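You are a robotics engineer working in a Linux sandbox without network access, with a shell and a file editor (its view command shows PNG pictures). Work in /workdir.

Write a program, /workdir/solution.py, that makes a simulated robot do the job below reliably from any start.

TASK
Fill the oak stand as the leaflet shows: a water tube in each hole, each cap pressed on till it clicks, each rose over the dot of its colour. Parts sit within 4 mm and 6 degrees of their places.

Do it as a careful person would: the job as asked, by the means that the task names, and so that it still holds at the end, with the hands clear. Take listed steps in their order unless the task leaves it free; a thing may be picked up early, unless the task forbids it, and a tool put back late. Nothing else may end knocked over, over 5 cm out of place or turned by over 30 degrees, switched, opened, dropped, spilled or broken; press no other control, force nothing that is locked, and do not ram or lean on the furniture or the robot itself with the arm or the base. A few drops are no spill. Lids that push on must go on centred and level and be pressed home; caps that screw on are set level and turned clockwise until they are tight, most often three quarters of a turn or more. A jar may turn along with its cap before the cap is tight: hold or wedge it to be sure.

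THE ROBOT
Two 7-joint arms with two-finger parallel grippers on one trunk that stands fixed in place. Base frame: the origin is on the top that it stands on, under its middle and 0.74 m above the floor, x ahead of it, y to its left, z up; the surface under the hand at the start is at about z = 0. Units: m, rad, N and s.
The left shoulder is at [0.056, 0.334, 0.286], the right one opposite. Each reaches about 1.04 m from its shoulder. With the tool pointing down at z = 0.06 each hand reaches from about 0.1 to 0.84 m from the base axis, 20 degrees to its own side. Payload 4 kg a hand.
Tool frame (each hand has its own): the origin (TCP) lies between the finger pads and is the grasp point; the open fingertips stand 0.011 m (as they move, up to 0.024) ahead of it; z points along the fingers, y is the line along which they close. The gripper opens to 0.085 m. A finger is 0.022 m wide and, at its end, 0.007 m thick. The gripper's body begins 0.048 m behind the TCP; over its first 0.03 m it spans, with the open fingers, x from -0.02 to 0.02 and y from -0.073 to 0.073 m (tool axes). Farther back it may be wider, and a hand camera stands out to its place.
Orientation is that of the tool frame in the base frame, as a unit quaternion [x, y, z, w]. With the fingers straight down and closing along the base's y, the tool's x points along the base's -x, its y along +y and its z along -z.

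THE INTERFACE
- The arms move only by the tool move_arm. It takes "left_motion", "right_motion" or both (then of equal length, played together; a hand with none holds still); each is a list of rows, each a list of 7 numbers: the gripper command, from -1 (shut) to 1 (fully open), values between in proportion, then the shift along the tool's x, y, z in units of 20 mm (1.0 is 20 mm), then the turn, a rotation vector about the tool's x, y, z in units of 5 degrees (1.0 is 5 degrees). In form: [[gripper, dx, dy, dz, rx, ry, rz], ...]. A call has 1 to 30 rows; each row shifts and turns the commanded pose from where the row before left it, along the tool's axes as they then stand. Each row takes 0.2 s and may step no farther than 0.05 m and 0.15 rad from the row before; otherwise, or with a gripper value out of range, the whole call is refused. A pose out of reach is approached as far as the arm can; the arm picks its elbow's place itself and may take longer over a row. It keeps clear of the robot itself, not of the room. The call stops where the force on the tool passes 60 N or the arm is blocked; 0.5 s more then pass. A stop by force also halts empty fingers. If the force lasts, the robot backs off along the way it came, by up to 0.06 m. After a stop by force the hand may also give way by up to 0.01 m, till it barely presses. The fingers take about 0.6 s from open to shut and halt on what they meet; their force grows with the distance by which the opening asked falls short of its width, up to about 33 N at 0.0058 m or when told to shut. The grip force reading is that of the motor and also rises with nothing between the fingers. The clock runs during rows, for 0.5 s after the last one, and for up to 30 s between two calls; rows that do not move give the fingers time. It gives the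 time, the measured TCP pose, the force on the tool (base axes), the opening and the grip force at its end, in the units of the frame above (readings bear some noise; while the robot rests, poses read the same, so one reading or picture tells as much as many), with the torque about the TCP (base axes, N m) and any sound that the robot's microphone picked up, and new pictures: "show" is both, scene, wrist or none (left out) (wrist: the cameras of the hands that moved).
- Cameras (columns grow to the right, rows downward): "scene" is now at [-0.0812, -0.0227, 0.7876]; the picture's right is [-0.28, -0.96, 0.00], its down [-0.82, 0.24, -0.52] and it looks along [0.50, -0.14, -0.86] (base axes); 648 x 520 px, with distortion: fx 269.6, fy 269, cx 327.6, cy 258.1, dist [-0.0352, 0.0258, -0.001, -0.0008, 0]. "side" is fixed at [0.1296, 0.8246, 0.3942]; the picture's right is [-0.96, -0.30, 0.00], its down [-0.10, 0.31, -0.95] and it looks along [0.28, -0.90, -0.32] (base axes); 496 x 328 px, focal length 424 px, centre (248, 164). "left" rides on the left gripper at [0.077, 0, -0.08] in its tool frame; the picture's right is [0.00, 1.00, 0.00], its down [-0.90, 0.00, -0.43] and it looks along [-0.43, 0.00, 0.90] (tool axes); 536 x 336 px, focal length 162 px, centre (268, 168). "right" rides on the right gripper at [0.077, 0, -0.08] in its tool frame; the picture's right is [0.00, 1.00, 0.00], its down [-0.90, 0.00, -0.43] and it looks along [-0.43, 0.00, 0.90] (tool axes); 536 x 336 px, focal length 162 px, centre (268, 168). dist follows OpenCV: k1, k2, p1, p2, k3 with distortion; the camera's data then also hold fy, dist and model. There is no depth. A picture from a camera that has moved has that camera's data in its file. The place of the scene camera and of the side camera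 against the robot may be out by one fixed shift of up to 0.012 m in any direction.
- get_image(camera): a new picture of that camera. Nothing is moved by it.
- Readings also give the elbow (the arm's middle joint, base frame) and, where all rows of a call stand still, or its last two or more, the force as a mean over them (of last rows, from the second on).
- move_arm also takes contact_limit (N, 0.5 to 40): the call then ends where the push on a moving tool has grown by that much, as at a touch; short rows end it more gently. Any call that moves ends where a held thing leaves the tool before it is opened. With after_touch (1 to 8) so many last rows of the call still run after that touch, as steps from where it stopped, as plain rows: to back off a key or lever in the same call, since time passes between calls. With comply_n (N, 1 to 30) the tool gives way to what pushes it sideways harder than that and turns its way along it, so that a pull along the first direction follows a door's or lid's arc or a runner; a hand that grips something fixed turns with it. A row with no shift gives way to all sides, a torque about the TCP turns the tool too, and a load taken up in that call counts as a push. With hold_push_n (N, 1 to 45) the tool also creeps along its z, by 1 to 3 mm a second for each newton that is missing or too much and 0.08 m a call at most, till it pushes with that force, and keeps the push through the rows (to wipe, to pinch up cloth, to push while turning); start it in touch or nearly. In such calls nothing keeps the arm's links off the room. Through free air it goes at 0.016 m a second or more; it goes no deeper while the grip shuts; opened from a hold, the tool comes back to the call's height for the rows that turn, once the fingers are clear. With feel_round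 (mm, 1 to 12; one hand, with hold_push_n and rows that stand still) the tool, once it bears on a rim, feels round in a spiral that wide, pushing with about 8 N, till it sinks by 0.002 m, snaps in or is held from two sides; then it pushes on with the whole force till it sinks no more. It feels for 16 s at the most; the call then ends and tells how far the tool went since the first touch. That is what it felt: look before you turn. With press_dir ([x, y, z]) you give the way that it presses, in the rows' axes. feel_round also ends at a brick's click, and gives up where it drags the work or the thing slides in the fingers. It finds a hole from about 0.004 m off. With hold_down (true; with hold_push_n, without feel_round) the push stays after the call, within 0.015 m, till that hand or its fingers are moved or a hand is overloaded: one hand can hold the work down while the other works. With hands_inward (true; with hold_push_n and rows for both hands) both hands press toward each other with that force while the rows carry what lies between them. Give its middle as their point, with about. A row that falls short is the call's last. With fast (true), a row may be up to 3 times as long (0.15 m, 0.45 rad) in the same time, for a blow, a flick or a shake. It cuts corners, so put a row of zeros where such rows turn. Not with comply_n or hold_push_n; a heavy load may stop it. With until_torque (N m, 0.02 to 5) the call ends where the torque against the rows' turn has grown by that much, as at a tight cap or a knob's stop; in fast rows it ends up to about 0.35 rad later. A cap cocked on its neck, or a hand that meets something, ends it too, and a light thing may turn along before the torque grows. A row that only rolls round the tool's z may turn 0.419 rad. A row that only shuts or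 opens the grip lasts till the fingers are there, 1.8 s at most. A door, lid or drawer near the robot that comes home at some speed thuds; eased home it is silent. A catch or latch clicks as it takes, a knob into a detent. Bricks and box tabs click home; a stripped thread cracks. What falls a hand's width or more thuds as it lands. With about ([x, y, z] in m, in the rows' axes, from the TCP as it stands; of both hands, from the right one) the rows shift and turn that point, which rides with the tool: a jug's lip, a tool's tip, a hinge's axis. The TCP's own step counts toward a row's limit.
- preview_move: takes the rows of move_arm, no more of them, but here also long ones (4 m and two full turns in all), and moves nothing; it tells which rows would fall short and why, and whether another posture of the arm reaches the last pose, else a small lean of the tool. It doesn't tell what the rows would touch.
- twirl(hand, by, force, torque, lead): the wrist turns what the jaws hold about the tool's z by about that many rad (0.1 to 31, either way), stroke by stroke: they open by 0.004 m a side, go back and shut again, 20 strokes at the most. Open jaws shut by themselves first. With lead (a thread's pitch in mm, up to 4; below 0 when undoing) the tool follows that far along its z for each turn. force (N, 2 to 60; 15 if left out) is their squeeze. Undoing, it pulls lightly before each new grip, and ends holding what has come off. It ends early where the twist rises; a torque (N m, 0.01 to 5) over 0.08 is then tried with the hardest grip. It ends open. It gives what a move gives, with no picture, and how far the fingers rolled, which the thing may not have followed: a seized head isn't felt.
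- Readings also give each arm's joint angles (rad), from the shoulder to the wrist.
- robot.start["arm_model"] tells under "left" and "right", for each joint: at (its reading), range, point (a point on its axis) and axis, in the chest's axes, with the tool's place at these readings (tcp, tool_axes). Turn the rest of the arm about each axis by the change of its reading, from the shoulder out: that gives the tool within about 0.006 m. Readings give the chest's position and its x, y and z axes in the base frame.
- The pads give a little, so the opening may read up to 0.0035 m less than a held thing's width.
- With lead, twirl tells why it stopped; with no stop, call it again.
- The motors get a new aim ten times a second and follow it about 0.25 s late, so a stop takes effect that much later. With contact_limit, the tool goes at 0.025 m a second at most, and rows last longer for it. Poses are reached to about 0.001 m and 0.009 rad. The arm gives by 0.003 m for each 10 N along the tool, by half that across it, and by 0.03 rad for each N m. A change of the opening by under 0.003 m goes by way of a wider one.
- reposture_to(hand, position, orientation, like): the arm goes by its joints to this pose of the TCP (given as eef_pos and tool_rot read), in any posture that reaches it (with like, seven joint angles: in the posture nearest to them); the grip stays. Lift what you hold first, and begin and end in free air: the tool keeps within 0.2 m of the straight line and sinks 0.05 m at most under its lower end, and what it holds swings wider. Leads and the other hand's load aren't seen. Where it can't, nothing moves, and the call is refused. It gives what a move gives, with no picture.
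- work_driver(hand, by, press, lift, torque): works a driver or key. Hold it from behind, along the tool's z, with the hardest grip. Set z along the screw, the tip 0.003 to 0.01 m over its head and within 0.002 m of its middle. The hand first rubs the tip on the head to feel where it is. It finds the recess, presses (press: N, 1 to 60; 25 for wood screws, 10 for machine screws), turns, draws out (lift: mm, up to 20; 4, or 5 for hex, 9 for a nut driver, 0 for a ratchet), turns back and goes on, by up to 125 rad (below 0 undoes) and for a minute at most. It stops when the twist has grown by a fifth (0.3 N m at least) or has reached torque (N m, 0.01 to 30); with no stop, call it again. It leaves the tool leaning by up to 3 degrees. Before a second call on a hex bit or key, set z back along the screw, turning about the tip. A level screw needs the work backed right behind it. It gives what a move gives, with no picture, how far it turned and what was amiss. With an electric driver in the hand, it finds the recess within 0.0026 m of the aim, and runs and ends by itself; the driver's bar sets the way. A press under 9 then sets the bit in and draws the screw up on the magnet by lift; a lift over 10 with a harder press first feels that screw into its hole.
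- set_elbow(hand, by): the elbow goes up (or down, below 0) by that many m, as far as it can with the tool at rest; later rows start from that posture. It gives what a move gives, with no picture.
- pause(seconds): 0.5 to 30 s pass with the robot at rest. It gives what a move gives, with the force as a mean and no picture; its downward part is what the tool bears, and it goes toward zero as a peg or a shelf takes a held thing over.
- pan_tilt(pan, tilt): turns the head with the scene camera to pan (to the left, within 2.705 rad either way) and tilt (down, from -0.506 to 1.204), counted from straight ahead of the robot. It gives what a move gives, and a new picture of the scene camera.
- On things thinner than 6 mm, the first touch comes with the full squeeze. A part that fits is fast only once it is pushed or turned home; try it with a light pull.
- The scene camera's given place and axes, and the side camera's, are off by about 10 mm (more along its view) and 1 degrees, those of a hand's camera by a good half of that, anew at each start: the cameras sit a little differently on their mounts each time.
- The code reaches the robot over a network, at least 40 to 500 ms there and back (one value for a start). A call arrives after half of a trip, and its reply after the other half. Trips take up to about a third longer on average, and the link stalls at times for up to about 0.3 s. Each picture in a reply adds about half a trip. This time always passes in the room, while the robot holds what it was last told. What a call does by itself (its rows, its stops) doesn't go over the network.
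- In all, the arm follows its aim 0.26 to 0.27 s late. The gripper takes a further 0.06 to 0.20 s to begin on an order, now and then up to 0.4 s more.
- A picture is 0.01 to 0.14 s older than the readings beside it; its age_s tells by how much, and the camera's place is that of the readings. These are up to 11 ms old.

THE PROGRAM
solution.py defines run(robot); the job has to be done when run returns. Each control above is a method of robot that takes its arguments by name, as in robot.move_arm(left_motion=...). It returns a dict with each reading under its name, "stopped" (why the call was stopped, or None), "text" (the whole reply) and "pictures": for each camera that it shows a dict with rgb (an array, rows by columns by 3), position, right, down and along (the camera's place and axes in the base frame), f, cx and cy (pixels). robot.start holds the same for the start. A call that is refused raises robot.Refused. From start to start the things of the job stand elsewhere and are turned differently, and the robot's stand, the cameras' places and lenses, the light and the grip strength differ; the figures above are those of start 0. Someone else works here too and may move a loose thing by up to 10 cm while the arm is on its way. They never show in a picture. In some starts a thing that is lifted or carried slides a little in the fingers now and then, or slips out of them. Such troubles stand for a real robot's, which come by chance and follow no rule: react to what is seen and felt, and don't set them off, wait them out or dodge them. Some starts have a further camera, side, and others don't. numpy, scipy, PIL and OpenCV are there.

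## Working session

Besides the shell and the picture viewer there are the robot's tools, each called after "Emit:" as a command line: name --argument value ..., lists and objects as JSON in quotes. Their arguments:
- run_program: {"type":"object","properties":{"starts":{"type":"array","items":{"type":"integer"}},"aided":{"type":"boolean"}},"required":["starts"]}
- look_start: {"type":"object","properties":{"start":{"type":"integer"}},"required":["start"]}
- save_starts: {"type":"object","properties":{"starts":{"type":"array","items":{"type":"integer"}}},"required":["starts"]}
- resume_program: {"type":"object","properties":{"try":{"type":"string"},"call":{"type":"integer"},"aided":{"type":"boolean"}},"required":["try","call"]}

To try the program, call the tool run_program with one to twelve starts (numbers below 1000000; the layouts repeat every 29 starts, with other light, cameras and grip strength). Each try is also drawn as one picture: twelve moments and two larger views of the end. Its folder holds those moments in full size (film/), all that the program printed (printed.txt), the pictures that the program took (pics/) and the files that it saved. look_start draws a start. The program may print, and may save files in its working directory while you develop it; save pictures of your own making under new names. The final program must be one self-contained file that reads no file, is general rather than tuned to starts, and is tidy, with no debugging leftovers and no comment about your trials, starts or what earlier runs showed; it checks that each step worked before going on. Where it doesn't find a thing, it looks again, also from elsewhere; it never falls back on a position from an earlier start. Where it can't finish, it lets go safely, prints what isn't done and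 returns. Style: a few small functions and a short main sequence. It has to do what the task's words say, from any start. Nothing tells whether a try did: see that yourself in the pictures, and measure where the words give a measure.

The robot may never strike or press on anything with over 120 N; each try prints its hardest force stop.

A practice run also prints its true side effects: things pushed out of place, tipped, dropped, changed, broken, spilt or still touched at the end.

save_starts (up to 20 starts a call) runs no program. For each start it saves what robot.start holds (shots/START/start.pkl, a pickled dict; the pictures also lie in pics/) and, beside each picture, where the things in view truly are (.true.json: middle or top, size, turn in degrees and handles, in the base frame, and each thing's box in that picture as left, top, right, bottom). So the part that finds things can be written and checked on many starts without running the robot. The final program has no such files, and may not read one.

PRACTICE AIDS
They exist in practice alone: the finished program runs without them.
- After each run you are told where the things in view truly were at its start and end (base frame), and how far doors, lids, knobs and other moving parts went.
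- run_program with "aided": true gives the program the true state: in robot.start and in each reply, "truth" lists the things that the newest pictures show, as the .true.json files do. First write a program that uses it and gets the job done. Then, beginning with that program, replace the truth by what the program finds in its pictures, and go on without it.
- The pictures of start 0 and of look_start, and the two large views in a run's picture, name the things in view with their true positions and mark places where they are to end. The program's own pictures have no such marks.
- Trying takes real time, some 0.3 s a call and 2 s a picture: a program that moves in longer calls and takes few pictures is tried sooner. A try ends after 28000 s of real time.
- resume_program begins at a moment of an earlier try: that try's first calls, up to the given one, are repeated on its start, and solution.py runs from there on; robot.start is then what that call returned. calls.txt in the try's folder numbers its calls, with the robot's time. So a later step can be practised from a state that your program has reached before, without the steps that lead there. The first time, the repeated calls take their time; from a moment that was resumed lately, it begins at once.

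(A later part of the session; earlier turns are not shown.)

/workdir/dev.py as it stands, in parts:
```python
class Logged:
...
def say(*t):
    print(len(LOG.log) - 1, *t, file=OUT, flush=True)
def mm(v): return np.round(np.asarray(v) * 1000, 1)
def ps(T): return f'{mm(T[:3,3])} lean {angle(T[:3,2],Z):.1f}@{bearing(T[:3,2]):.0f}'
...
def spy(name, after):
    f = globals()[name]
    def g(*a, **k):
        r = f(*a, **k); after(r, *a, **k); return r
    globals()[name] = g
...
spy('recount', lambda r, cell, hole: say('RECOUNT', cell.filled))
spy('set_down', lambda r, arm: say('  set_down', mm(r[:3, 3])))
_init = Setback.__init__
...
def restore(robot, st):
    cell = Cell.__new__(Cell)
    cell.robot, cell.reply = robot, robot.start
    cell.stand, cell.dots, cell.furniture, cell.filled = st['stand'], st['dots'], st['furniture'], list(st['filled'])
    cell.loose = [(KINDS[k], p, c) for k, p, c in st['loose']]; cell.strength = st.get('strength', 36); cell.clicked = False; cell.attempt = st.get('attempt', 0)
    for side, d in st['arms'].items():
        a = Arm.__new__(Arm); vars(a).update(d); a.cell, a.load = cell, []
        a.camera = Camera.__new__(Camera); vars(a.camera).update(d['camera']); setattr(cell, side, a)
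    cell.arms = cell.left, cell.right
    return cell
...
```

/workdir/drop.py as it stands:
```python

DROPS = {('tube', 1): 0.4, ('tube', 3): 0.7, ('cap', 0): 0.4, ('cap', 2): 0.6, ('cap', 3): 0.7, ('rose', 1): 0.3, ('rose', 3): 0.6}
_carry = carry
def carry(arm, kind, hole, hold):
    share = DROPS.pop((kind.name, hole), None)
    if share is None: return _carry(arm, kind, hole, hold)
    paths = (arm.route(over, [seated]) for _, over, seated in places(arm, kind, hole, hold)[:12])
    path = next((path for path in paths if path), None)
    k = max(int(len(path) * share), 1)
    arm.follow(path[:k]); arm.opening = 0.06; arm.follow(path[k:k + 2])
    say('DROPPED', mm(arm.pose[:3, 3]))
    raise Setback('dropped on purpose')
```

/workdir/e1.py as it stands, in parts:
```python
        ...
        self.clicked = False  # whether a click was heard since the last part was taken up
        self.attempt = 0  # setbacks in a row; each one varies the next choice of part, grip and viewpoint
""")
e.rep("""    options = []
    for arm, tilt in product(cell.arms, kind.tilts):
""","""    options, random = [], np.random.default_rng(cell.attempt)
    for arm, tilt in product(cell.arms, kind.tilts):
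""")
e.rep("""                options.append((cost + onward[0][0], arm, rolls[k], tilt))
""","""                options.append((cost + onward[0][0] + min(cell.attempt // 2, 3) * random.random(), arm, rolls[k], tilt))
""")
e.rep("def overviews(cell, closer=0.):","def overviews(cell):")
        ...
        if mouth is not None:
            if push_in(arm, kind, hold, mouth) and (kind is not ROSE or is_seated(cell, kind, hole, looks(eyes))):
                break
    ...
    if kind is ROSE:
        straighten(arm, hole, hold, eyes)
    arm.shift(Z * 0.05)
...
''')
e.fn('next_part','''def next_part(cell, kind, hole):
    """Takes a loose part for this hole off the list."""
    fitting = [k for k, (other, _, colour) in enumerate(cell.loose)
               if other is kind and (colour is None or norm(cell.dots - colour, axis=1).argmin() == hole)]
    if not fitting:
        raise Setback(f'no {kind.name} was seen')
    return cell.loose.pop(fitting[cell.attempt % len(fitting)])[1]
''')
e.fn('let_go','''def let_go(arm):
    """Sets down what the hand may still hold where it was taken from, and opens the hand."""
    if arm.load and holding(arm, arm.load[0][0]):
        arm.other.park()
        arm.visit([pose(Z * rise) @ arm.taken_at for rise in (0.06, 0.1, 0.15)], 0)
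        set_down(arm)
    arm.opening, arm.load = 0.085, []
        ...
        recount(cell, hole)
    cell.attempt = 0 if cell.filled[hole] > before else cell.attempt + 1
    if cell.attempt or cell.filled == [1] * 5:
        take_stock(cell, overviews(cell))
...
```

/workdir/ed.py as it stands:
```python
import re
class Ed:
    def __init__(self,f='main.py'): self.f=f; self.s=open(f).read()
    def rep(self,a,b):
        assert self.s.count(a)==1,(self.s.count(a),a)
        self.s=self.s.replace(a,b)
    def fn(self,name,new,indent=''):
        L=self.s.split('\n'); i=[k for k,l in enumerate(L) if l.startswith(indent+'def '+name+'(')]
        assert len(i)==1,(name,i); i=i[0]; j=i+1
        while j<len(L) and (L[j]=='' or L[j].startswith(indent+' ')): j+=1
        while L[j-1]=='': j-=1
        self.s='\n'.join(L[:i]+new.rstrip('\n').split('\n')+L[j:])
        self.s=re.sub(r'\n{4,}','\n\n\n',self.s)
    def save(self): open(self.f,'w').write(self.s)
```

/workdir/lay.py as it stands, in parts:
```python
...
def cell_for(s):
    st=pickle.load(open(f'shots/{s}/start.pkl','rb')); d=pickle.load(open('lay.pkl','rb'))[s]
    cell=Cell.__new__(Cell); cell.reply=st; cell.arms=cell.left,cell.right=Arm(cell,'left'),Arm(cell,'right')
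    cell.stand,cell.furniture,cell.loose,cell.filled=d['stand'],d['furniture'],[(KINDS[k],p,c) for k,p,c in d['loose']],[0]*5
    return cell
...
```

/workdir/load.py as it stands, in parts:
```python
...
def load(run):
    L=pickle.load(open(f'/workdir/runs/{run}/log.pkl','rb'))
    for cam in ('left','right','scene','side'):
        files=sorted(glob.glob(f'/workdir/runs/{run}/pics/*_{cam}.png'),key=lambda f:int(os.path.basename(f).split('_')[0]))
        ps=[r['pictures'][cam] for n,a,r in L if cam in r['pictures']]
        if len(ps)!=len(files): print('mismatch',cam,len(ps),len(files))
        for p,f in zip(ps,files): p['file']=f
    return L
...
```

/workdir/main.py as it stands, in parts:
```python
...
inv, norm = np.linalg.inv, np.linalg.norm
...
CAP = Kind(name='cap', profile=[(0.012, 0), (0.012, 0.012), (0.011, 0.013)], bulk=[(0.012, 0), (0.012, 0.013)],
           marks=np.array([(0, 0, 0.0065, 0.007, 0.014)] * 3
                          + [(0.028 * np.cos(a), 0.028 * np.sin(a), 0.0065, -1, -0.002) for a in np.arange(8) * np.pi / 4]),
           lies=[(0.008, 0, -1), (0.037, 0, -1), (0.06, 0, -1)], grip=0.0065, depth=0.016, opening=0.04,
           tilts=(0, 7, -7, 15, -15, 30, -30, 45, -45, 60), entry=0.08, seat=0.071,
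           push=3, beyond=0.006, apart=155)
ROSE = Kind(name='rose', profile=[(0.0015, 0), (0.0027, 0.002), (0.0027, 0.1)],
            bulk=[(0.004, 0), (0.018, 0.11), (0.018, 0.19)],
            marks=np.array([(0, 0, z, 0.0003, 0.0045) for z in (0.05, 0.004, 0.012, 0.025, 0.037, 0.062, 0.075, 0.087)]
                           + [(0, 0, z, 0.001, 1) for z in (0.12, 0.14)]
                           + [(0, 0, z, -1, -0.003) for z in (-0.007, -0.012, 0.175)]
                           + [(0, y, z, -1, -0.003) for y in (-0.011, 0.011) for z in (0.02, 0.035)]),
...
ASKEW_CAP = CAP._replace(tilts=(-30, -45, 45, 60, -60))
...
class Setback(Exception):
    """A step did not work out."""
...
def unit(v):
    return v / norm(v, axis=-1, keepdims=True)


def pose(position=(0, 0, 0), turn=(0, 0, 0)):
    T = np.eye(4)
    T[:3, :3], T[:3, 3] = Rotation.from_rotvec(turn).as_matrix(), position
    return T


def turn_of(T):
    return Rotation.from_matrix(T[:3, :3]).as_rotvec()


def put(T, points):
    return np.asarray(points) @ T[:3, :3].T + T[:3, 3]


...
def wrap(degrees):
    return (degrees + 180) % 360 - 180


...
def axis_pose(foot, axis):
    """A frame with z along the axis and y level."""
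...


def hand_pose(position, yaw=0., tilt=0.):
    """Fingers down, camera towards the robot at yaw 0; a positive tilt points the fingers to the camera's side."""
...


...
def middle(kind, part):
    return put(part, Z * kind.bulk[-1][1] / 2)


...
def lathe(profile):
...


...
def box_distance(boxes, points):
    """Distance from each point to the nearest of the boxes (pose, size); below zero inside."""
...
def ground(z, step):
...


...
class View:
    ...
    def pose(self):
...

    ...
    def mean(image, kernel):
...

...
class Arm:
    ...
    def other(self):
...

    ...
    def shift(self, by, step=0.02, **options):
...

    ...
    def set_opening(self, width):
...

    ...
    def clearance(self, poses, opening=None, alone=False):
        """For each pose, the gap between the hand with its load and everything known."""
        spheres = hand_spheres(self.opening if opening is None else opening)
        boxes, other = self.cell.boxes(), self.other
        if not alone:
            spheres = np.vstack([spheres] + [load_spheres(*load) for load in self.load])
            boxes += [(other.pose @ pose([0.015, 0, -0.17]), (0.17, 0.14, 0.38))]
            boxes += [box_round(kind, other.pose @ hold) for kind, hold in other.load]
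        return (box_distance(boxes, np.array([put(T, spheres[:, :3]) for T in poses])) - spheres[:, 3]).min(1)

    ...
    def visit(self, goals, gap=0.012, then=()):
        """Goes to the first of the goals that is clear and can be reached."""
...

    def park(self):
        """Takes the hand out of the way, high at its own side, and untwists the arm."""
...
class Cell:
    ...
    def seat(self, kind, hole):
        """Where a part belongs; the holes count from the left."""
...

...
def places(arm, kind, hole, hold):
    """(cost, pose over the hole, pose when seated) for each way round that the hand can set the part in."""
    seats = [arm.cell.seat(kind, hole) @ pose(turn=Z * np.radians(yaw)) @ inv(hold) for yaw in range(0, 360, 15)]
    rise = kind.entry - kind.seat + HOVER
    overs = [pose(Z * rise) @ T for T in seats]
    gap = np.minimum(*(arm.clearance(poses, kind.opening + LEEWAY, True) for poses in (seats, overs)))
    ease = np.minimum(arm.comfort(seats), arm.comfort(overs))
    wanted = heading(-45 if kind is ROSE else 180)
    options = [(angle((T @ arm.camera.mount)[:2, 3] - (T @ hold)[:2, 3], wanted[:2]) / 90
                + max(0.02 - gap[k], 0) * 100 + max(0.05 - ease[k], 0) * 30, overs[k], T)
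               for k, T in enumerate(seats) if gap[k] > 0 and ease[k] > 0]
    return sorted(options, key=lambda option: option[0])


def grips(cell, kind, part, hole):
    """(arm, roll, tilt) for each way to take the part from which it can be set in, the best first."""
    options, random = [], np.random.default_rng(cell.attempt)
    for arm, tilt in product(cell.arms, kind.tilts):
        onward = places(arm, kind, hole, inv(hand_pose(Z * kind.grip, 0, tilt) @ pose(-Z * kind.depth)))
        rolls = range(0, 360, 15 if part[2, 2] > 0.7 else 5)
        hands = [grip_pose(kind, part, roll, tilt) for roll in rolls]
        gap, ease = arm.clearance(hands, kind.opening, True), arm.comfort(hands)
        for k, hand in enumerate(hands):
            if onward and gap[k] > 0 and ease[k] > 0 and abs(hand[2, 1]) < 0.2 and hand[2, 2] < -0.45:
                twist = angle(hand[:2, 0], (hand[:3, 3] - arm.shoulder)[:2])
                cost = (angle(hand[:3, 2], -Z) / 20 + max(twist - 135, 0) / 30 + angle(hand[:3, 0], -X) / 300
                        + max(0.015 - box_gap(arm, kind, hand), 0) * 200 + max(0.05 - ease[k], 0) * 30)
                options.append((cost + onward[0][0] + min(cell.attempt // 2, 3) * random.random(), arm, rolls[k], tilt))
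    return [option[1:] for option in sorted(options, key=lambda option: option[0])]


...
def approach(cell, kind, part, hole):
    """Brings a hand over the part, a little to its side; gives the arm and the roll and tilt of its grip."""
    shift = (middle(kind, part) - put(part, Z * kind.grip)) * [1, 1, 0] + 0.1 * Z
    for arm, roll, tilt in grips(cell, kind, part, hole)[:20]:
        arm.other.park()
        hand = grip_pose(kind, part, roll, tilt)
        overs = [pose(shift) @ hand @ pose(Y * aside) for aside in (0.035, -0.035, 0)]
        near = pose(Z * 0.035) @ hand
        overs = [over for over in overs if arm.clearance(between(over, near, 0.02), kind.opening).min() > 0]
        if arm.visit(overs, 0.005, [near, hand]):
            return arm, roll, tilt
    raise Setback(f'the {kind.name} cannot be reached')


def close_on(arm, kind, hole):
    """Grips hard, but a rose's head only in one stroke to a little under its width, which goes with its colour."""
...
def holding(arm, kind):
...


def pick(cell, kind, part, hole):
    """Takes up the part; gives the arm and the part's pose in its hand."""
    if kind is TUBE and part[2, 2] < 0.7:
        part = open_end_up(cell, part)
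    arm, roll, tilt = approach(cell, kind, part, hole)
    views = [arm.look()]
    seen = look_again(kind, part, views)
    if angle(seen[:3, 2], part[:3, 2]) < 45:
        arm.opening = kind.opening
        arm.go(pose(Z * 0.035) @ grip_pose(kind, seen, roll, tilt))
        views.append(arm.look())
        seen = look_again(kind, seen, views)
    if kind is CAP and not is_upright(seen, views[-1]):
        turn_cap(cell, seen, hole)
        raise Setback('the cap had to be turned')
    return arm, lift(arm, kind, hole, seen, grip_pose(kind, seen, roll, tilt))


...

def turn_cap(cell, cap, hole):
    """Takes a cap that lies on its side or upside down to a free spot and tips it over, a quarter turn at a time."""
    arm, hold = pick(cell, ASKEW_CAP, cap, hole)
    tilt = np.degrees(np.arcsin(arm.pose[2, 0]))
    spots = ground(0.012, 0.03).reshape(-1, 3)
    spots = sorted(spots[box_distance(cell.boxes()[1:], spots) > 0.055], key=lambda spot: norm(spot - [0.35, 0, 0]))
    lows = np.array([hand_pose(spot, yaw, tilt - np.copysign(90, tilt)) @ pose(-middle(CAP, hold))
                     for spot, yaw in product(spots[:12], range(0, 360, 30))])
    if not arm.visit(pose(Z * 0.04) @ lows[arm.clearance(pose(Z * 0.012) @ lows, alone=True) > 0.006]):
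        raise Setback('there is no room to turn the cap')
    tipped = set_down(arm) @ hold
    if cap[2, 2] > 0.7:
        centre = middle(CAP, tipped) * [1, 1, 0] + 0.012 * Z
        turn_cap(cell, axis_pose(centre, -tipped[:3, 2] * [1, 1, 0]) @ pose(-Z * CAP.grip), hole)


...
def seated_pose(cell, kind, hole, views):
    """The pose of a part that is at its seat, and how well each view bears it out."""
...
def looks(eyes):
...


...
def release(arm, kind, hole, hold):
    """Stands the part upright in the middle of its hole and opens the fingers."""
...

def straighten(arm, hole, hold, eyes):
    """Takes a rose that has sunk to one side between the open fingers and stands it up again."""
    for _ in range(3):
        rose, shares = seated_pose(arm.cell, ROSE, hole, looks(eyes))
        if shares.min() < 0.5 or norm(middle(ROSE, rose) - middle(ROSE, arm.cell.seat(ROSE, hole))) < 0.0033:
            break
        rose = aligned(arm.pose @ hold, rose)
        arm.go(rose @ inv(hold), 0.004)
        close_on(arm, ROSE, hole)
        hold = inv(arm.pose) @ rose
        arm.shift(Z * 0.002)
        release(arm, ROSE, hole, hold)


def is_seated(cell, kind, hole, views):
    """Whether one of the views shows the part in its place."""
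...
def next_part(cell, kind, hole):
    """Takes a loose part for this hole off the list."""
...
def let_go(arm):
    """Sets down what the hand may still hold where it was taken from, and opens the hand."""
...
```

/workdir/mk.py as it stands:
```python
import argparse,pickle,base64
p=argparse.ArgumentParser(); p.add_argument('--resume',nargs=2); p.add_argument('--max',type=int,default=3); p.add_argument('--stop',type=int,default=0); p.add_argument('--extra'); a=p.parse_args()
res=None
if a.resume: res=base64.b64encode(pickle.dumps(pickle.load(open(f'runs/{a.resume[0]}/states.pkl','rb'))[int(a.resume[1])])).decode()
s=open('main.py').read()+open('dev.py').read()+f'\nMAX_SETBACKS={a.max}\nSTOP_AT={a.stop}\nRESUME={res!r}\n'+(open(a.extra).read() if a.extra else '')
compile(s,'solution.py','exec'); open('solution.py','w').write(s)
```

```bash
cd /workdir && cat > e2.py <<'E'
from ed import Ed
e=Ed()
e.rep("""        boxes, other = self.cell.boxes(), self.other
""","""        other = self.other
        boxes = self.cell.boxes() + [(pose(other.shoulder + 0.15 * Z), (0.125, 0.125, 0.5))]
""")
e.rep('''    """(arm, roll, tilt) for each way to take the part from which it can be set in, the best first."""''',
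      '''    """(arm, roll, tilt) for each way to take the part; those from which it is best set in come first."""''')
e.rep("""            if onward and gap[k] > 0 and""","""            if gap[k] > 0 and""")
e.rep("""                options.append((cost + onward[0][0] + min(cell.attempt // 2, 3) * random.random(), arm, rolls[k], tilt))
""","""                cost += (onward[0][0] if onward else 20) + min(cell.attempt // 2, 3) * random.random()
                options.append((cost, arm, rolls[k], tilt))
""")
e.fn('turn_cap','''def turn_cap(cell, cap, hole):
    """Tips a cap that lies on its side or upside down over, a quarter turn at a time."""
    arm, _ = pick(cell, ASKEW_CAP, cap, hole)
    tipped = lay_aside(arm, -np.copysign(np.pi / 2, arm.pose[2, 0]))
    if cap[2, 2] > 0.7:
        centre = middle(CAP, tipped) * [1, 1, 0] + 0.012 * Z
        turn_cap(cell, axis_pose(centre, -tipped[:3, 2] * [1, 1, 0]) @ pose(-Z * CAP.grip), hole)
''')
e.fn('set_down','''def lay_aside(arm, tip=0.):
    """Sets the load down on a free spot, tipped by so much from how it was taken; gives its pose there."""
    (kind, hold), lows = arm.load[0], []
    spots = ground(0, 0.03).reshape(-1, 3)
    spots = sorted(spots[box_distance(arm.cell.boxes()[1:], spots) > 0.055], key=lambda spot: norm(spot - 0.35 * X))
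    for spot, yaw in product(spots[:24], np.radians(range(0, 360, 30))):
        hand = pose(turn=Z * yaw) @ pose(turn=turn_of(arm.taken_at)) @ pose(turn=Y * tip)
        body = put(hand @ hold, lathe(kind.bulk))
        lows.append(pose(spot - [*body.mean(0)[:2], body[:, 2].min()]) @ hand)
    arm.other.park()
    arm.visit(pose(Z * 0.04) @ np.array(lows)[arm.clearance(pose(Z * 0.015) @ lows) > 0.006])
    arm.shift(-Z * arm.pose[2, 3], 0.005, contact_limit=3)
    arm.set_opening(kind.opening)
    arm.load, part = [], arm.pose @ hold
    arm.shift(Z * 0.06)
    return part
''')
e.fn('let_go','''def let_go(arm):
    """Lays aside what the hand may still hold, and opens the hand."""
    if arm.load and holding(arm, arm.load[0][0]):
        lay_aside(arm)
    arm.opening, arm.load = 0.085, []
''')
e.fn('next_part','''def next_part(cell, kind, hole):
    """Takes a loose part for this hole off the list, from left to right as the holes are filled."""
    cell.loose.sort(key=lambda loose: -loose[1][1, 3])
    fitting = [k for k, (other, _, colour) in enumerate(cell.loose)
               if other is kind and (colour is None or norm(cell.dots - colour, axis=1).argmin() == hole)]
    if not fitting:
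        raise Setback(f'no {kind.name} was seen')
    return cell.loose.pop(fitting[cell.attempt // 2 % len(fitting)])[1]
''')
e.rep("(kind is not ROSE or is_seated(cell, kind, hole, looks(eyes)))","(kind is not ROSE or is_seated(cell, kind, hole, looks(eyes[-1:])))")
e.fn('straighten','''def straighten(arm, hole, hold, eyes):
    """Takes a rose whose tube has sunk to one side between the open fingers and stands it up again."""
    for _ in range(3):
        cap, shares = seated_pose(arm.cell, CAP, hole, looks(eyes))
        off = (middle(CAP, cap) - middle(CAP, arm.cell.seat(CAP, hole))) * [1, 1, 0]
        if shares.min() < 0.6 or norm(off) < 0.003:
            break
        arm.shift(unit(off) * 0.012, 0.004)
        close_on(arm, ROSE, hole)
        arm.shift(Z * 0.002 - unit(off) * 0.012, 0.004)
        release(arm, ROSE, hole, hold)
''')
e.save()
d=Ed('dev.py')
d.rep("spy('set_down', lambda r, arm: say('  set_down', mm(r[:3, 3])))","spy('lay_aside', lambda r, *a: say('  set_down', ps(r)))")
d.save()
E
python3 e2.py; cat feas.py lay.py
```

```text
from lay import *
import sys
for s in map(int,sys.argv[1:]) if sys.argv[1:] else range(29):
    cell=cell_for(s); out=[]
    for step,kind in enumerate(STEPS):
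        cell.filled=[step]*5; rest=[x for x in cell.loose if STEPS.index(x[0])>=step]
        for k,it in enumerate([x for x in rest if x[0] is kind]):
            hole=it[2] if kind is ROSE else k
            cell.filled=[step+(h<hole) for h in range(5)]
            cell.loose=[x for x in rest if x is not it]
            g=grips(cell,kind,it[1],hole)
            gap=box_gap(g[0][0],kind,grip_pose(kind,it[1],*g[0][1:])) if g else -1
            if len(g)<4 or gap<0.005: out.append(f"{kind.name}{hole} {np.rint(put(it[1],Z*kind.grip)[:2]*1000).astype(int).tolist()} n={len(g)}"+(f" {g[0][0].side[0]}{g[0][1:]} gap {mm(gap)}" if g else ''))
        cell.loose=rest
    print(s,np.rint(cell.stand[:2,3]*1000).astype(int),'; '.join(out),flush=True)
from off import *
import json
def layout(s):
    st=pickle.load(open(f'shots/{s}/start.pkl','rb'))
    class R: start=st
    cell=Cell(R); p=st['pictures']['scene']; v=View(p,Camera(p))
    T=things(s); sc=[t for t in json.load(open(f'shots/{s}/pics/000_scene.true.json'))['things'] if 'box' in t]
    K=np.array([[p['f'],0,p['cx']],[0,p['fy'],p['cy']],[0,0,1]])
    P=np.array([t['centre'] for t in sc if t['name'] in('pierced cap','water tube')]); B=np.array([np.reshape(t['box'],(2,2)).mean(0) for t in sc if t['name'] in('pierced cap','water tube')])
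    Bu=cv2.undistortPoints(B[:,None].astype(float),K,np.array(p['dist']),P=K)[:,0]-0.5
    g=v.camera.given
    def res(x):
        v.camera.mount=g@pose(x[:3]*0.008,x[3:]*0.015); return np.concatenate([(v.project(P)-Bu).ravel()/0.5,x])
    res(least_squares(res,np.zeros(6),loss='cauchy').x)
    cell.stand,_=spot_stand(v)
    cell.stand,_=fit(corners(STAND)-Z*STAND[2]/2,cell.stand,[v],(0.01,0.01,0,0,0,0.05),(-1e-4,1),channel='wood',reaches=(3,2,2),contrast=12)
    tubes=[t for t in T if 'tube' in t['name'] and 'water' in t['name']]; roses=[t for t in T if 'single' in t['name']]
    c=np.array([t['centre'] for t in tubes]); yaw=tubes[0]['yaw']+90
    cell.furniture=[(pose([*((c[:3].mean(0)+c[3:].mean(0))/2)[:2],0],Z*np.radians(yaw)),(0.11,0.156,0.06))]
    r=[t for t in roses if t['size'][0]==0.057][0]; ry=r['yaw']+90-3
    cell.furniture+=[(pose(np.array([*r['centre'][:2],0])+0.006*heading(ry),Z*np.radians(ry)),(0.18,0.38,0.018))]
    lf=[t for t in T if t['name']=='leaflet']
    if lf:
        edge=pose([*lf[0]['centre'][:2],0],Z*np.radians(lf[0]['yaw']+90))@pose(-X*0.0985)
        cell.furniture+=[(edge@pose(turn=Y*np.radians(22))@pose([0.05,0,0.14]),(0.1,0.43,0.3))]
    cell.loose=[(TUBE,pose(np.array(t['centre'])-0.04*Z),None) for t in tubes]
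    cell.loose+=[(CAP,pose(np.array(t['centre'])-0.0065*Z),None) for t in T if 'cap' in t['name']]
    for t in roses:
        k={0.052:0,0.063:1,0.051:2,0.048:3,0.057:4}[t['size'][0]]
        axis=heading(t['yaw']+90-(0,2,0,0,1)[k])*np.sin(np.radians(93.5))+Z*np.cos(np.radians(93.5))
        c=np.array(t['centre'])+Y*(-0.4,0.8,1.2,-0.2,3.1)[k]/1000; c[2]=0.0263
        cell.loose.append((ROSE,axis_pose(c-axis*0.095,axis),k))
    return dict(stand=cell.stand,furniture=cell.furniture,loose=[(k.name,p,c) for k,p,c in cell.loose])
def cell_for(s):
    st=pickle.load(open(f'shots/{s}/start.pkl','rb')); d=pickle.load(open('lay.pkl','rb'))[s]
    cell=Cell.__new__(Cell); cell.reply=st; cell.arms=cell.left,cell.right=Arm(cell,'left'),Arm(cell,'right')
    cell.stand,cell.furniture,cell.loose,cell.filled=d['stand'],d['furniture'],[(KINDS[k],p,c) for k,p,c in d['loose']],[0]*5
    return cell
if __name__=='__main__':
    D={s:layout(s) for s in range(29)}; pickle.dump(D,open('lay.pkl','wb'))
    for s in (1,8,9,15): print(s,mm(D[s]['stand'][:3,3]),mm(cell_of(f'025_start{s}').stand[:3,3]), mm(D[s]['furniture'][-1][0][:3,3]),mm(cell_of(f'025_start{s}').furniture[-1][0][:3,3]))
```

```bash
cd /workdir && python3 - <<'E'
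from ed import Ed
e=Ed()
e.rep("""    arm.other.park()
    arm.visit(pose(Z * 0.04) @ np.array(lows)""","""    arm.other.park()
    arm.visit(pose(Z * 0.04) @ np.array(lows)""")
e.save()
f=Ed('feas.py')
f.rep("cell=cell_for(s); out=[]","cell=cell_for(s); out=[]; cell.attempt=0; cell.loose.sort(key=lambda x:-x[1][1,3])")
f.rep("            if len(g)<4 or gap<0.005: out","            on=places(g[0][0],kind,hole,inv(hand_pose(Z*kind.grip,0,g[0][2])@pose(-Z*kind.depth))) if g else []\n            if len(g)<4 or gap<0.005 or len(on)<4: out")
f.rep("""gap {mm(gap)}" if g""","""gap {mm(gap)} on {len(on)}" if g""")
f.save()
E
time python3 feas.py
```

```text
0 [216 -78] 
1 [219  18] rose1 [454, -45] n=26 r(0, -90) gap 23.3 on 3
2 [265 -32] rose1 [498, -208] n=20 r(0, -90) gap 24.4 on 3
3 [268 -25] cap4 [219, 104] n=39 r(0, 0) gap 4.9 on 24; rose1 [498, -216] n=19 r(0, -90) gap 24.0 on 3
4 [215 -82] rose1 [434, -156] n=24 r(0, -90) gap 25.1 on 3
5 [265 -32] 
6 [ 209 -129] rose0 [486, -463] n=13 r(355, -90) gap 11.8 on 3
7 [ 267 -132] 
8 [108 -78] rose1 [437, -156] n=3 r(10, -75) gap 5.1 on 3; rose4 [423, -310] n=11 r(5, -90) gap 6.6 on 2; rose0 [416, -389] n=13 r(355, -90) gap 11.6 on 1
9 [ 166 -129] cap2 [211, 25] n=20 l(0, 0) gap 2.3 on 24; cap4 [337, -143] n=353 l(0, 0) gap 24.9 on 1
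10 [ 215 -130] rose1 [441, -185] n=20 r(0, -90) gap 24.4 on 3; rose0 [431, -418] n=13 r(355, -90) gap 12.0 on 3
11 [ 266 -128] rose1 [572, -224] n=16 r(0, -90) gap 24.8 on 3
12 [ 266 -131] rose1 [557, -223] n=16 r(0, -90) gap 23.4 on 3
13 [269 -31] rose1 [511, -110] n=25 r(0, -90) gap 23.6 on 3
14 [ 265 -129] rose1 [473, -271] n=17 r(0, -90) gap 23.7 on 3
15 [269  20] 
16 [ 213 -131] cap3 [170, -144] n=10 l(0, -7) gap 1.0 on 24; rose1 [424, -186] n=21 r(0, -90) gap 24.0 on 3
17 [ 265 -132] 
18 [ 266 -130] rose1 [479, -264] n=17 r(0, -90) gap 25.4 on 3
19 [213 -33] rose1 [425, -133] n=22 r(0, -90) gap 24.0 on 3
20 [ 167 -181] rose1 [429, -263] n=18 r(0, -90) gap 23.7 on 3
21 [110 -72] rose1 [359, -151] n=24 r(0, -90) gap 23.7 on 2; rose4 [349, -303] n=8 r(5, -90) gap 6.4 on 2
22 [ 264 -176] cap4 [309, -115] n=20 r(0, 15) gap 2.3 on 12; rose1 [472, -279] n=12 r(0, -90) gap 24.8 on 3
23 [266 -32] 
24 [268 -32] 
25 [ 265 -129] rose1 [511, -255] n=17 r(0, -90) gap 23.8 on 3
26 [ 166 -178] cap3 [105, -109] n=42 l(0, -7) gap 18.7 on 1
27 [267 -82] 
28 [ 265 -129] rose1 [526, -190] n=16 r(5, -90) gap 19.2 on 3
real	4m24.752s
user	4m6.984s
sys	0m0.477s
```

```bash
cd /workdir && python3 - <<'E'
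from ed import Ed
e=Ed()
e.rep("""    options, random = [], np.random.default_rng(cell.attempt)
""","""    options = []
""")
e.rep("""                cost += (onward[0][0] if onward else 20) + min(cell.attempt // 2, 3) * random.random()
                options.append((cost, arm, rolls[k], tilt))
""","""                cost += sum(0.5 * (arm is old_arm) + 0.5 * (tilt == old_tilt) + (abs(wrap(rolls[k] - old_roll)) < 20)
                            for old_arm, old_roll, old_tilt in cell.tried[1:])
                options.append((cost + (onward[0][0] if onward else 20), arm, rolls[k], tilt))
""")
e.rep("""        self.attempt = 0  # setbacks in a row; each one varies the next choice of part, grip and viewpoint
""","""        self.attempt, self.tried = 0, []  # the setbacks in a row and their grips; they vary the next choices
""")
e.rep("""            return arm, roll, tilt
    raise Setback(f'the {kind.name} cannot be reached')""","""            cell.tried.append((arm, roll, tilt))
            return arm, roll, tilt
    raise Setback(f'the {kind.name} cannot be reached')""")
e.rep("""    cell.attempt = 0 if cell.filled[hole] > before else cell.attempt + 1
""","""    cell.attempt, cell.tried = (0, []) if cell.filled[hole] > before else (cell.attempt + 1, cell.tried)
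""")
e.rep("""    seats = [arm.cell.seat(kind, hole) @ pose(turn=Z * np.radians(yaw)) @ inv(hold) for yaw in range(0, 360, 15)]
""","""    yaws = np.radians(range(0, 360, 5 if kind is ROSE else 15))
    seats = [arm.cell.seat(kind, hole) @ pose(turn=Z * yaw) @ inv(hold) for yaw in yaws]
""")
e.rep("""    (kind, hold), lows = arm.load[0], []
""","""    (kind, hold), lows = arm.load[0], []
    arm.other.park()
""")
e.rep("""    arm.other.park()
    arm.visit(pose(Z * 0.04) @ np.array(lows)""","""    arm.visit(pose(Z * 0.04) @ np.array(lows)""")
e.save()
d=Ed('dev.py'); d.rep("cell.clicked = False;","cell.clicked = False; cell.tried = [];"); d.save()
f=Ed('feas.py'); f.rep("cell.attempt=0;","cell.attempt=0; cell.tried=[];"); f.save()
E
cat >> drop.py <<'E'

TIPS = {2: 0.026, 4: -0.026}
_release = release
def release(arm, kind, hole, hold):
    _release(arm, kind, hole, hold)
    if kind is ROSE and hole in TIPS:
        by = arm.pose[:3, 1] * TIPS.pop(hole)
        arm.shift(by, 0.003); arm.shift(-by, 0.003); say('TIPPED')
E
python3 mk.py --max 22 --extra drop.py
```

```text
(no output)
```

Emit:
run_program --starts '[2,9]' --aided true

```text
start 2: the program ran to its end; ended at 2831 s after 1325 calls; force stops 0; side effects: none; picture: runs/037_start2/film.png
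truly, at the start (base frame, m): water tube middle [0.24, 0.381, 0.045], turned -123.0 degrees; single rose middle [0.343, -0.397, 0.027], turned -112.0 degrees; water tube middle [0.209, 0.334, 0.045], turned -123.0 degrees; single rose middle [0.428, -0.187, 0.026], turned -105.0 degrees; water tube middle [0.179, 0.287, 0.045], turned -123.0 degrees; single rose middle [0.315, -0.465, 0.027], turned -111.0 degrees; water tube middle [0.271, 0.327, 0.045], turned -123.0 degrees; single rose middle [0.398, -0.261, 0.027], turned -114.0 degrees; water tube middle [0.241, 0.28, 0.045], turned -123.0 degrees; single rose middle [0.371, -0.328, 0.029], turned -109.0 degrees; pierced cap middle [0.576, -0.171, 0.007], turned -78.0 degrees; pierced cap middle [0.479, 0.256, 0.007], turned -43.0 degrees; pierced cap middle [0.394, -0.024, 0.007], turned 83.0 degrees; pierced cap middle [0.479, 0.149, 0.007], turned 36.0 degrees; pierced cap middle [0.311, 0.161, 0.007], turned 29.0 degrees; leaflet middle [0.619, 0.163, 0.133], turned -89.0 degrees
truly, at the end (base frame, m): water tube middle [0.266, 0.115, 0.052], turned -45.0 degrees; single rose middle [0.265, 0.115, 0.111], turned 41.0 degrees; water tube middle [0.265, -0.102, 0.052], turned -71.0 degrees; single rose middle [0.265, 0.041, 0.11], turned 44.0 degrees; water tube middle [0.264, -0.03, 0.052], turned -177.0 degrees; single rose middle [0.26, -0.032, 0.111], turned 13.0 degrees; water tube middle [0.265, 0.042, 0.052], turned -148.0 degrees; single rose middle [0.369, -0.16, 0.053], turned 29.0 degrees; water tube middle [0.266, -0.173, 0.052], turned -89.0 degrees; single rose middle [0.372, -0.328, 0.029], turned -108.0 degrees; pierced cap middle [0.265, -0.102, 0.09], turned -10.0 degrees; pierced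 cap middle [0.266, 0.115, 0.09], turned -56.0 degrees; pierced cap middle [0.266, -0.173, 0.09], turned 149.0 degrees; pierced cap middle [0.261, -0.031, 0.09], turned 3.0 degrees; pierced cap middle [0.265, 0.041, 0.09], turned 178.0 degrees; stem rest middle [0.378, -0.331, 0.018], turned -112.0 degrees
hole 2: dropped on purpose
hole 4: dropped on purpose
hole 5: the tube is not where it was seen
hole 5: the tube is not where it was seen
hole 1: dropped on purpose
hole 3: dropped on purpose
hole 4: dropped on purpose
hole 4: the cap is not where it was seen
hole 5: the cap is not where it was seen
hole 5: the cap is not where it was seen
hole 5: the cap cannot be reached
hole 5: the cap did not go in
hole 5: no cap was seen
hole 5: the cap had to be turned
hole 2: dropped on purpose
hole 2: the rose did not come up
hole 4: dropped on purpose
hole 4: the rose is not where it was seen
hole 4: the rose is not where it was seen
hole 4: the rose is not where it was seen
hole 4: the rose is not where it was seen
hole 4: the rose is not where it was seen
stopped early

start 9: the program ran to its end; ended at 2861 s after 1210 calls; force stops 0; side effects: none; picture: runs/037_start9/film.png
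truly, at the start (base frame, m): water tube middle [0.229, 0.291, 0.045], turned -94.0 degrees; single rose middle [0.261, -0.454, 0.027], turned -101.0 degrees; water tube middle [0.225, 0.235, 0.045], turned -94.0 degrees; single rose middle [0.304, -0.232, 0.026], turned -94.0 degrees; water tube middle [0.221, 0.18, 0.045], turned -94.0 degrees; single rose middle [0.246, -0.527, 0.027], turned -100.0 degrees; water tube middle [0.283, 0.259, 0.045], turned -94.0 degrees; single rose middle [0.289, -0.311, 0.027], turned -103.0 degrees; water tube middle [0.279, 0.204, 0.045], turned -94.0 degrees; single rose middle [0.275, -0.382, 0.029], turned -98.0 degrees; pierced cap middle [0.341, 0.215, 0.007], turned 27.0 degrees; pierced cap middle [0.116, -0.022, 0.007], turned 74.0 degrees; pierced cap middle [0.211, 0.025, 0.007], turned 92.0 degrees; pierced cap middle [0.072, 0.167, 0.007], turned -45.0 degrees; pierced cap middle [0.337, -0.143, 0.007], turned -34.0 degrees; leaflet middle [0.52, 0.096, 0.133], turned -88.0 degrees
truly, at the end (base frame, m): water tube middle [0.165, 0.013, 0.052], turned -111.0 degrees; single rose middle [0.261, -0.454, 0.027], turned -101.0 degrees; water tube middle [0.165, -0.058, 0.052], turned -35.0 degrees; single rose middle [0.304, -0.232, 0.026], turned -94.0 degrees; water tube middle [0.165, -0.273, 0.052], turned -101.0 degrees; single rose middle [0.246, -0.527, 0.027], turned -100.0 degrees; water tube middle [0.166, -0.202, 0.052], turned -88.0 degrees; single rose middle [0.289, -0.311, 0.027], turned -103.0 degrees; water tube middle [0.338, -0.043, 0.048], turned 135.0 degrees; single rose middle [0.275, -0.382, 0.029], turned -98.0 degrees; pierced cap middle [0.165, -0.058, 0.09], turned -47.0 degrees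; pierced cap middle [0.116, -0.022, 0.007], turned 74.0 degrees; pierced cap middle [0.147, -0.11, 0.063], turned -80.0 degrees; pierced cap middle [0.165, 0.013, 0.09], turned -45.0 degrees; pierced cap middle [0.338, -0.043, 0.011], turned 38.0 degrees; cork mat middle [0.296, -0.003, 0.002], turned -93.0 degrees
hole 2: dropped on purpose
hole 4: dropped on purpose
hole 1: dropped on purpose
hole 2: the cap is not where it was seen
hole 3: the cap is not where it was seen
hole 3: dropped on purpose
hole 3: the cap cannot be reached
hole 3: the cap cannot be reached
hole 4: the cap is not where it was seen
hole 4: the cap cannot be reached
hole 4: the cap cannot be reached
hole 4: dropped on purpose
hole 4: the cap cannot be reached
hole 4: the cap is not where it was seen
hole 4: the cap cannot be reached
hole 4: the cap cannot be reached
hole 4: the cap is not where it was seen
hole 4: the cap is not where it was seen
hole 4: the cap cannot be reached
hole 4: the cap did not go in
hole 5: the fingers met something beside the cap
hole 5: the cap cannot be reached
stopped early
```

```bash
cd /workdir; grep -E "STOCK|PICK|SETBACK|DROPPED|RECOUNT|TIPPED|hollow|look_again|set_down|thud|REFUSED|out of reach|push False" runs/037_start2/out.txt | sed -E 's/ r\[[^c]*c\[/ c[/' | cut -c1-200
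```

```text
63 STOCK 6 t[268, 327, 45] t[178, 285, 45] t[208, 332, 45] t[238, 277, 45] t[238, 377, 45] c[480, 145, 8] c[475, 255, 8] c[573, -168, 8] c[315, 162, 8] c[398, -25, 8]
67 PICK tube 0 right (285, 15) [237.5 377.5   5. ] lean 0.0@0 t=158
94 PICK tube 1 right (300, 0) [207.5 332.5   5. ] lean 0.0@0 t=228
104 DROPPED [375.9 195.6 162.1]
104 SETBACK dropped on purpose
114 RECOUNT [1, 0, 0, 0, 0]
136 STOCK 6 t[353, 225, 45] t[178, 282, 45] t[243, 277, 45] t[268, 322, 45] c[475, 255, 8] c[478, 145, 8] c[573, -173, 8] c[310, 160, 8] c[393, -28, 8]
138 PICK tube 1 right (30, -15) [267.5 322.5   5. ] lean 0.0@0 t=322
166 PICK tube 2 right (45, 0) [177.5 282.5   5. ] lean 0.0@0 t=375
168     . move_arm ["right hand out of reach, approached as far as the arm can: row 4 (row 4: the arm would meet the robot's body; short by 0.007 m and 0.0 rad)"]
194 PICK tube 3 right (0, 0) [242.5 277.5   5. ] lean 0.0@0 t=429
204 DROPPED [348.2 -21.9 171.7]
204 SETBACK dropped on purpose
214 RECOUNT [1, 1, 1, 0, 0]
236 STOCK 6 t[353, 227, 45] t[303, 157, 45] c[475, 255, 8] c[483, 145, 8] c[573, -173, 8] c[390, -25, 8] c[318, 162, 8]
238 PICK tube 3 right (0, 0) [352.5 227.5   5. ] lean 0.0@0 t=526
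265 PICK tube 4 left (15, 0) [302.5 157.5   5. ] lean 0.0@0 t=578
268 SETBACK the tube is not where it was seen
288 STOCK 6 t[303, 155, 45] c[475, 255, 8] c[483, 147, 8] c[573, -173, 8] c[393, -28, 8] c[313, 167, 8]
292 PICK tube 4 left (15, 0) [302.5 155.    5. ] lean 0.0@0 t=639
295 SETBACK the tube is not where it was seen
315 STOCK 6 t[365, 2, 45] c[313, 157, 8] c[475, 150, 8] c[573, -170, 8] c[398, -23, 8] c[475, 255, 8]
317 PICK tube 4 right (345, 15) [365.    2.5   5. ] lean 0.0@0 t=691
365 STOCK 6 c[475, 147, 8] c[310, 162, 8] c[475, 255, 8] c[573, -173, 8] c[395, -18, 8]
369 PICK cap 0 left (45, 0) [475.  255.    1.5] lean 0.0@0 t=803
372   hollow 1.06
379     . move_arm ['heard: thud']
379 DROPPED [336.8 162.1 152. ]
379 SETBACK dropped on purpose
387 RECOUNT [1, 1, 1, 1, 1]
409 STOCK 6 c[400, 205, 8] c[483, 145, 8] c[573, -170, 8] c[313, 157, 8] c[390, -25, 8]
411 PICK cap 0 right (0, 0) [400.  205.    1.5] lean 0.0@0 t=890
414   hollow 1.05
429   push False foot [1.2 0.5 0.6] F [0.0, -0.5, 6.9]
450 PICK cap 1 right (210, 0) [312.5 157.5   1.5] lean 0.0@0 t=976
453   hollow 0.97
467   push False foot [2.4 1.7 0.9] F [-0.9, -0.2, 9.1]
484 PICK cap 2 right (0, 0) [482.5 145.    1.5] lean 0.0@0 t=1058
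487   hollow 1.07
494     . move_arm ['heard: thud']
494 DROPPED [295.5  -6.5 160.6]
494 SETBACK dropped on purpose
504 RECOUNT [2, 2, 1, 1, 1]
526 STOCK 6 c[573, -173, 8] c[320, 12, 8] c[393, -28, 8]
528 PICK cap 2 right (0, 15) [320.   12.5   1.5] lean 0.0@0 t=1151
531   hollow 0.97
554 PICK cap 3 left (0, 0) [392.5 -27.5   1.5] lean 0.0@0 t=1198
557   hollow 1.08
564 DROPPED [ 265.  -102.2  161.9]
564 SETBACK dropped on purpose
573 RECOUNT [2, 2, 2, 1, 1]
595 STOCK 6 c[573, -170, 8] c[313, 10, 8]
597 PICK cap 3 right (0, 0) [312.5  10.    1.5] lean 0.0@0 t=1287
598 SETBACK the cap is not where it was seen
621 STOCK 6 c[573, -173, 8] c[313, 7, 8]
623 PICK cap 3 right (330, -7) [ 572.5 -172.5    1.5] lean 0.0@0 t=1348
626   hollow 1.09
651 PICK cap 4 left (0, 0) [312.5   7.5   1.5] lean 0.0@0 t=1398
652 SETBACK the cap is not where it was seen
672 STOCK 6 c[313, 10, 8]
676 PICK cap 4 left (0, 0) [312.5  10.    1.5] lean 0.0@0 t=1456
677 SETBACK the cap is not where it was seen
697 STOCK 6 c[313, 10, 8]
699 PICK cap 4 right (0, 7) [312.5  10.    1.5] lean 0.0@0 t=1504
700   look_again [304.2   9.4  13.5] lean 90.0@24 err [ 0.1 -0.   2.5] true tilt 90
700 SETBACK the cap cannot be reached
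710 RECOUNT [2, 2, 2, 2, 1]
732 STOCK 6 c[313, 10, 8]
736 PICK cap 4 left (180, -7) [312.5  10.    1.5] lean 0.0@0 t=1591
739   hollow 0.83
771   push False foot [ 2.8 -2.3  2.6] F [-0.4, -0.3, 7.7]
792   push False foot [1.4 1.4 2.9] F [0.4, 0.1, 6.6]
793 SETBACK the cap did not go in
800   set_down [370.3 -12.5   4.3] lean 0.2@50
809 RECOUNT [2, 2, 2, 2, 1]
831 STOCK 6 r[396, -261, 26]3/0.02 r[370, -325, 26]4/0.02 r[430, -188, 26]1/0.05 r[317, -465, 26]2/0.10 r[342, -395, 26]0/0.13
831 SETBACK no cap was seen
841 RECOUNT [2, 2, 2, 2, 1]
863 STOCK 6 c[375, -13, 8]
865 PICK cap 4 right (330, 15) [375.  -12.5   1.5] lean 0.0@0 t=1886
866   look_again [368.  -11.7  13.4] lean 90.0@-2 err [ 0.5 -0.   2.4] true tilt 90
870 PICK cap 4 left (180, 60) [368.  -11.7  13.4] lean 90.0@-2 t=1898
871   look_again [368.9 -12.6  13.4] lean 90.0@-1 err [ 1.4 -0.7  2.4] true tilt 90
873   look_again [367.8 -12.3  11.8] lean 89.4@0 err [ 0.3 -0.3  0.9] true tilt 90
882   set_down [370.4  -9.2   7.3] lean 0.5@6
882 SETBACK the cap had to be turned
890 RECOUNT [2, 2, 2, 2, 1]
912 STOCK 6 c[370, -13, 8]
914 PICK cap 4 right (300, 0) [370.  -12.5   1.5] lean 0.0@0 t=1992
917   hollow 0.96
942 PICK rose 0 right (0, -90) [ 258.1 -365.4   32.1] lean 93.5@-20 t=2038
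981 PICK rose 1 right (0, -90) [ 334.5 -158.7   32.1] lean 93.5@-16 t=2108
992     . move_arm ['heard: thud, thud, thud']
992 DROPPED [ 417.3 -121.7  195.4]
992 SETBACK dropped on purpose
995 RECOUNT [3, 2, 2, 2, 2]
1015 STOCK 6 r[372, -325, 26]4/0.00 r[402, -260, 26]3/0.04 r[320, -465, 26]2/0.12 r[562, -197, 15]1/0.05
1017 PICK rose 1 right (0, -90) [ 647.9 -235.2    4.8] lean 84.0@156 t=2188
1025 SETBACK the rose did not come up
1048 STOCK 6 r[372, -325, 26]4/0.00 r[397, -258, 26]3/0.03 r[320, -465, 26]2/0.13 r[555, -199, 15]1/0.03
1050 PICK rose 1 right (0, -75) [ 634.7 -248.9    4.8] lean 84.0@148 t=2260
1082 PICK rose 2 right (0, -90) [ 230.6 -432.9   32.1] lean 93.5@-20 t=2319
1107 TIPPED
1148 PICK rose 3 right (355, -90) [ 308.1 -225.4   32.1] lean 93.5@-20 t=2436
1159 DROPPED [ 330.7 -164.9  254.9]
1159 SETBACK dropped on purpose
1162 RECOUNT [3, 3, 3, 2, 2]
1182 STOCK 6 r[375, -325, 26]4/0.01 r[390, -176, 26]3/0.22
1185 PICK rose 3 right (10, -90) [ 437.5 -258.2   32.1] lean 93.5@120 t=2515
1188 SETBACK the rose is not where it was seen
1210 STOCK 6 r[372, -325, 26]4/0.01 r[366, -177, 15]3/0.20
1213 PICK rose 3 right (10, -75) [ 395.4 -267.3    4.8] lean 84.0@108 t=2577
1214 SETBACK the rose is not where it was seen
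1217 RECOUNT [3, 3, 3, 2, 2]
1238 STOCK 6 r[372, -325, 26]4/0.00 r[364, -165, 15]3/0.02
1241 PICK rose 3 right (10, -90) [ 392.9 -254.8    4.8] lean 84.0@108 t=2645
1242 SETBACK the rose is not where it was seen
1245 RECOUNT [3, 3, 3, 2, 2]
1265 STOCK 6 r[372, -325, 26]4/0.03 r[366, -153, 26]3/0.02
1268 PICK rose 3 right (10, -105) [ 401.2 -241.3   32.1] lean 93.5@112 t=2704
1271 SETBACK the rose is not where it was seen
1273 RECOUNT [3, 3, 3, 2, 2]
1293 STOCK 6 r[370, -325, 26]4/0.00 r[369, -172, 15]3/0.10
1296 PICK rose 3 right (10, -75) [ 392.  -263.2    4.8] lean 84.0@104 t=2766
1297 SETBACK the rose is not where it was seen
1300 RECOUNT [3, 3, 3, 2, 2]
1320 STOCK 6 r[375, -325, 26]4/0.00 r[382, -163, 15]3/0.09
1324 PICK rose 3 right (350, -105) [ 435.3 -241.2    4.8] lean 84.0@124 t=2830
1325 SETBACK the rose is not where it was seen
```

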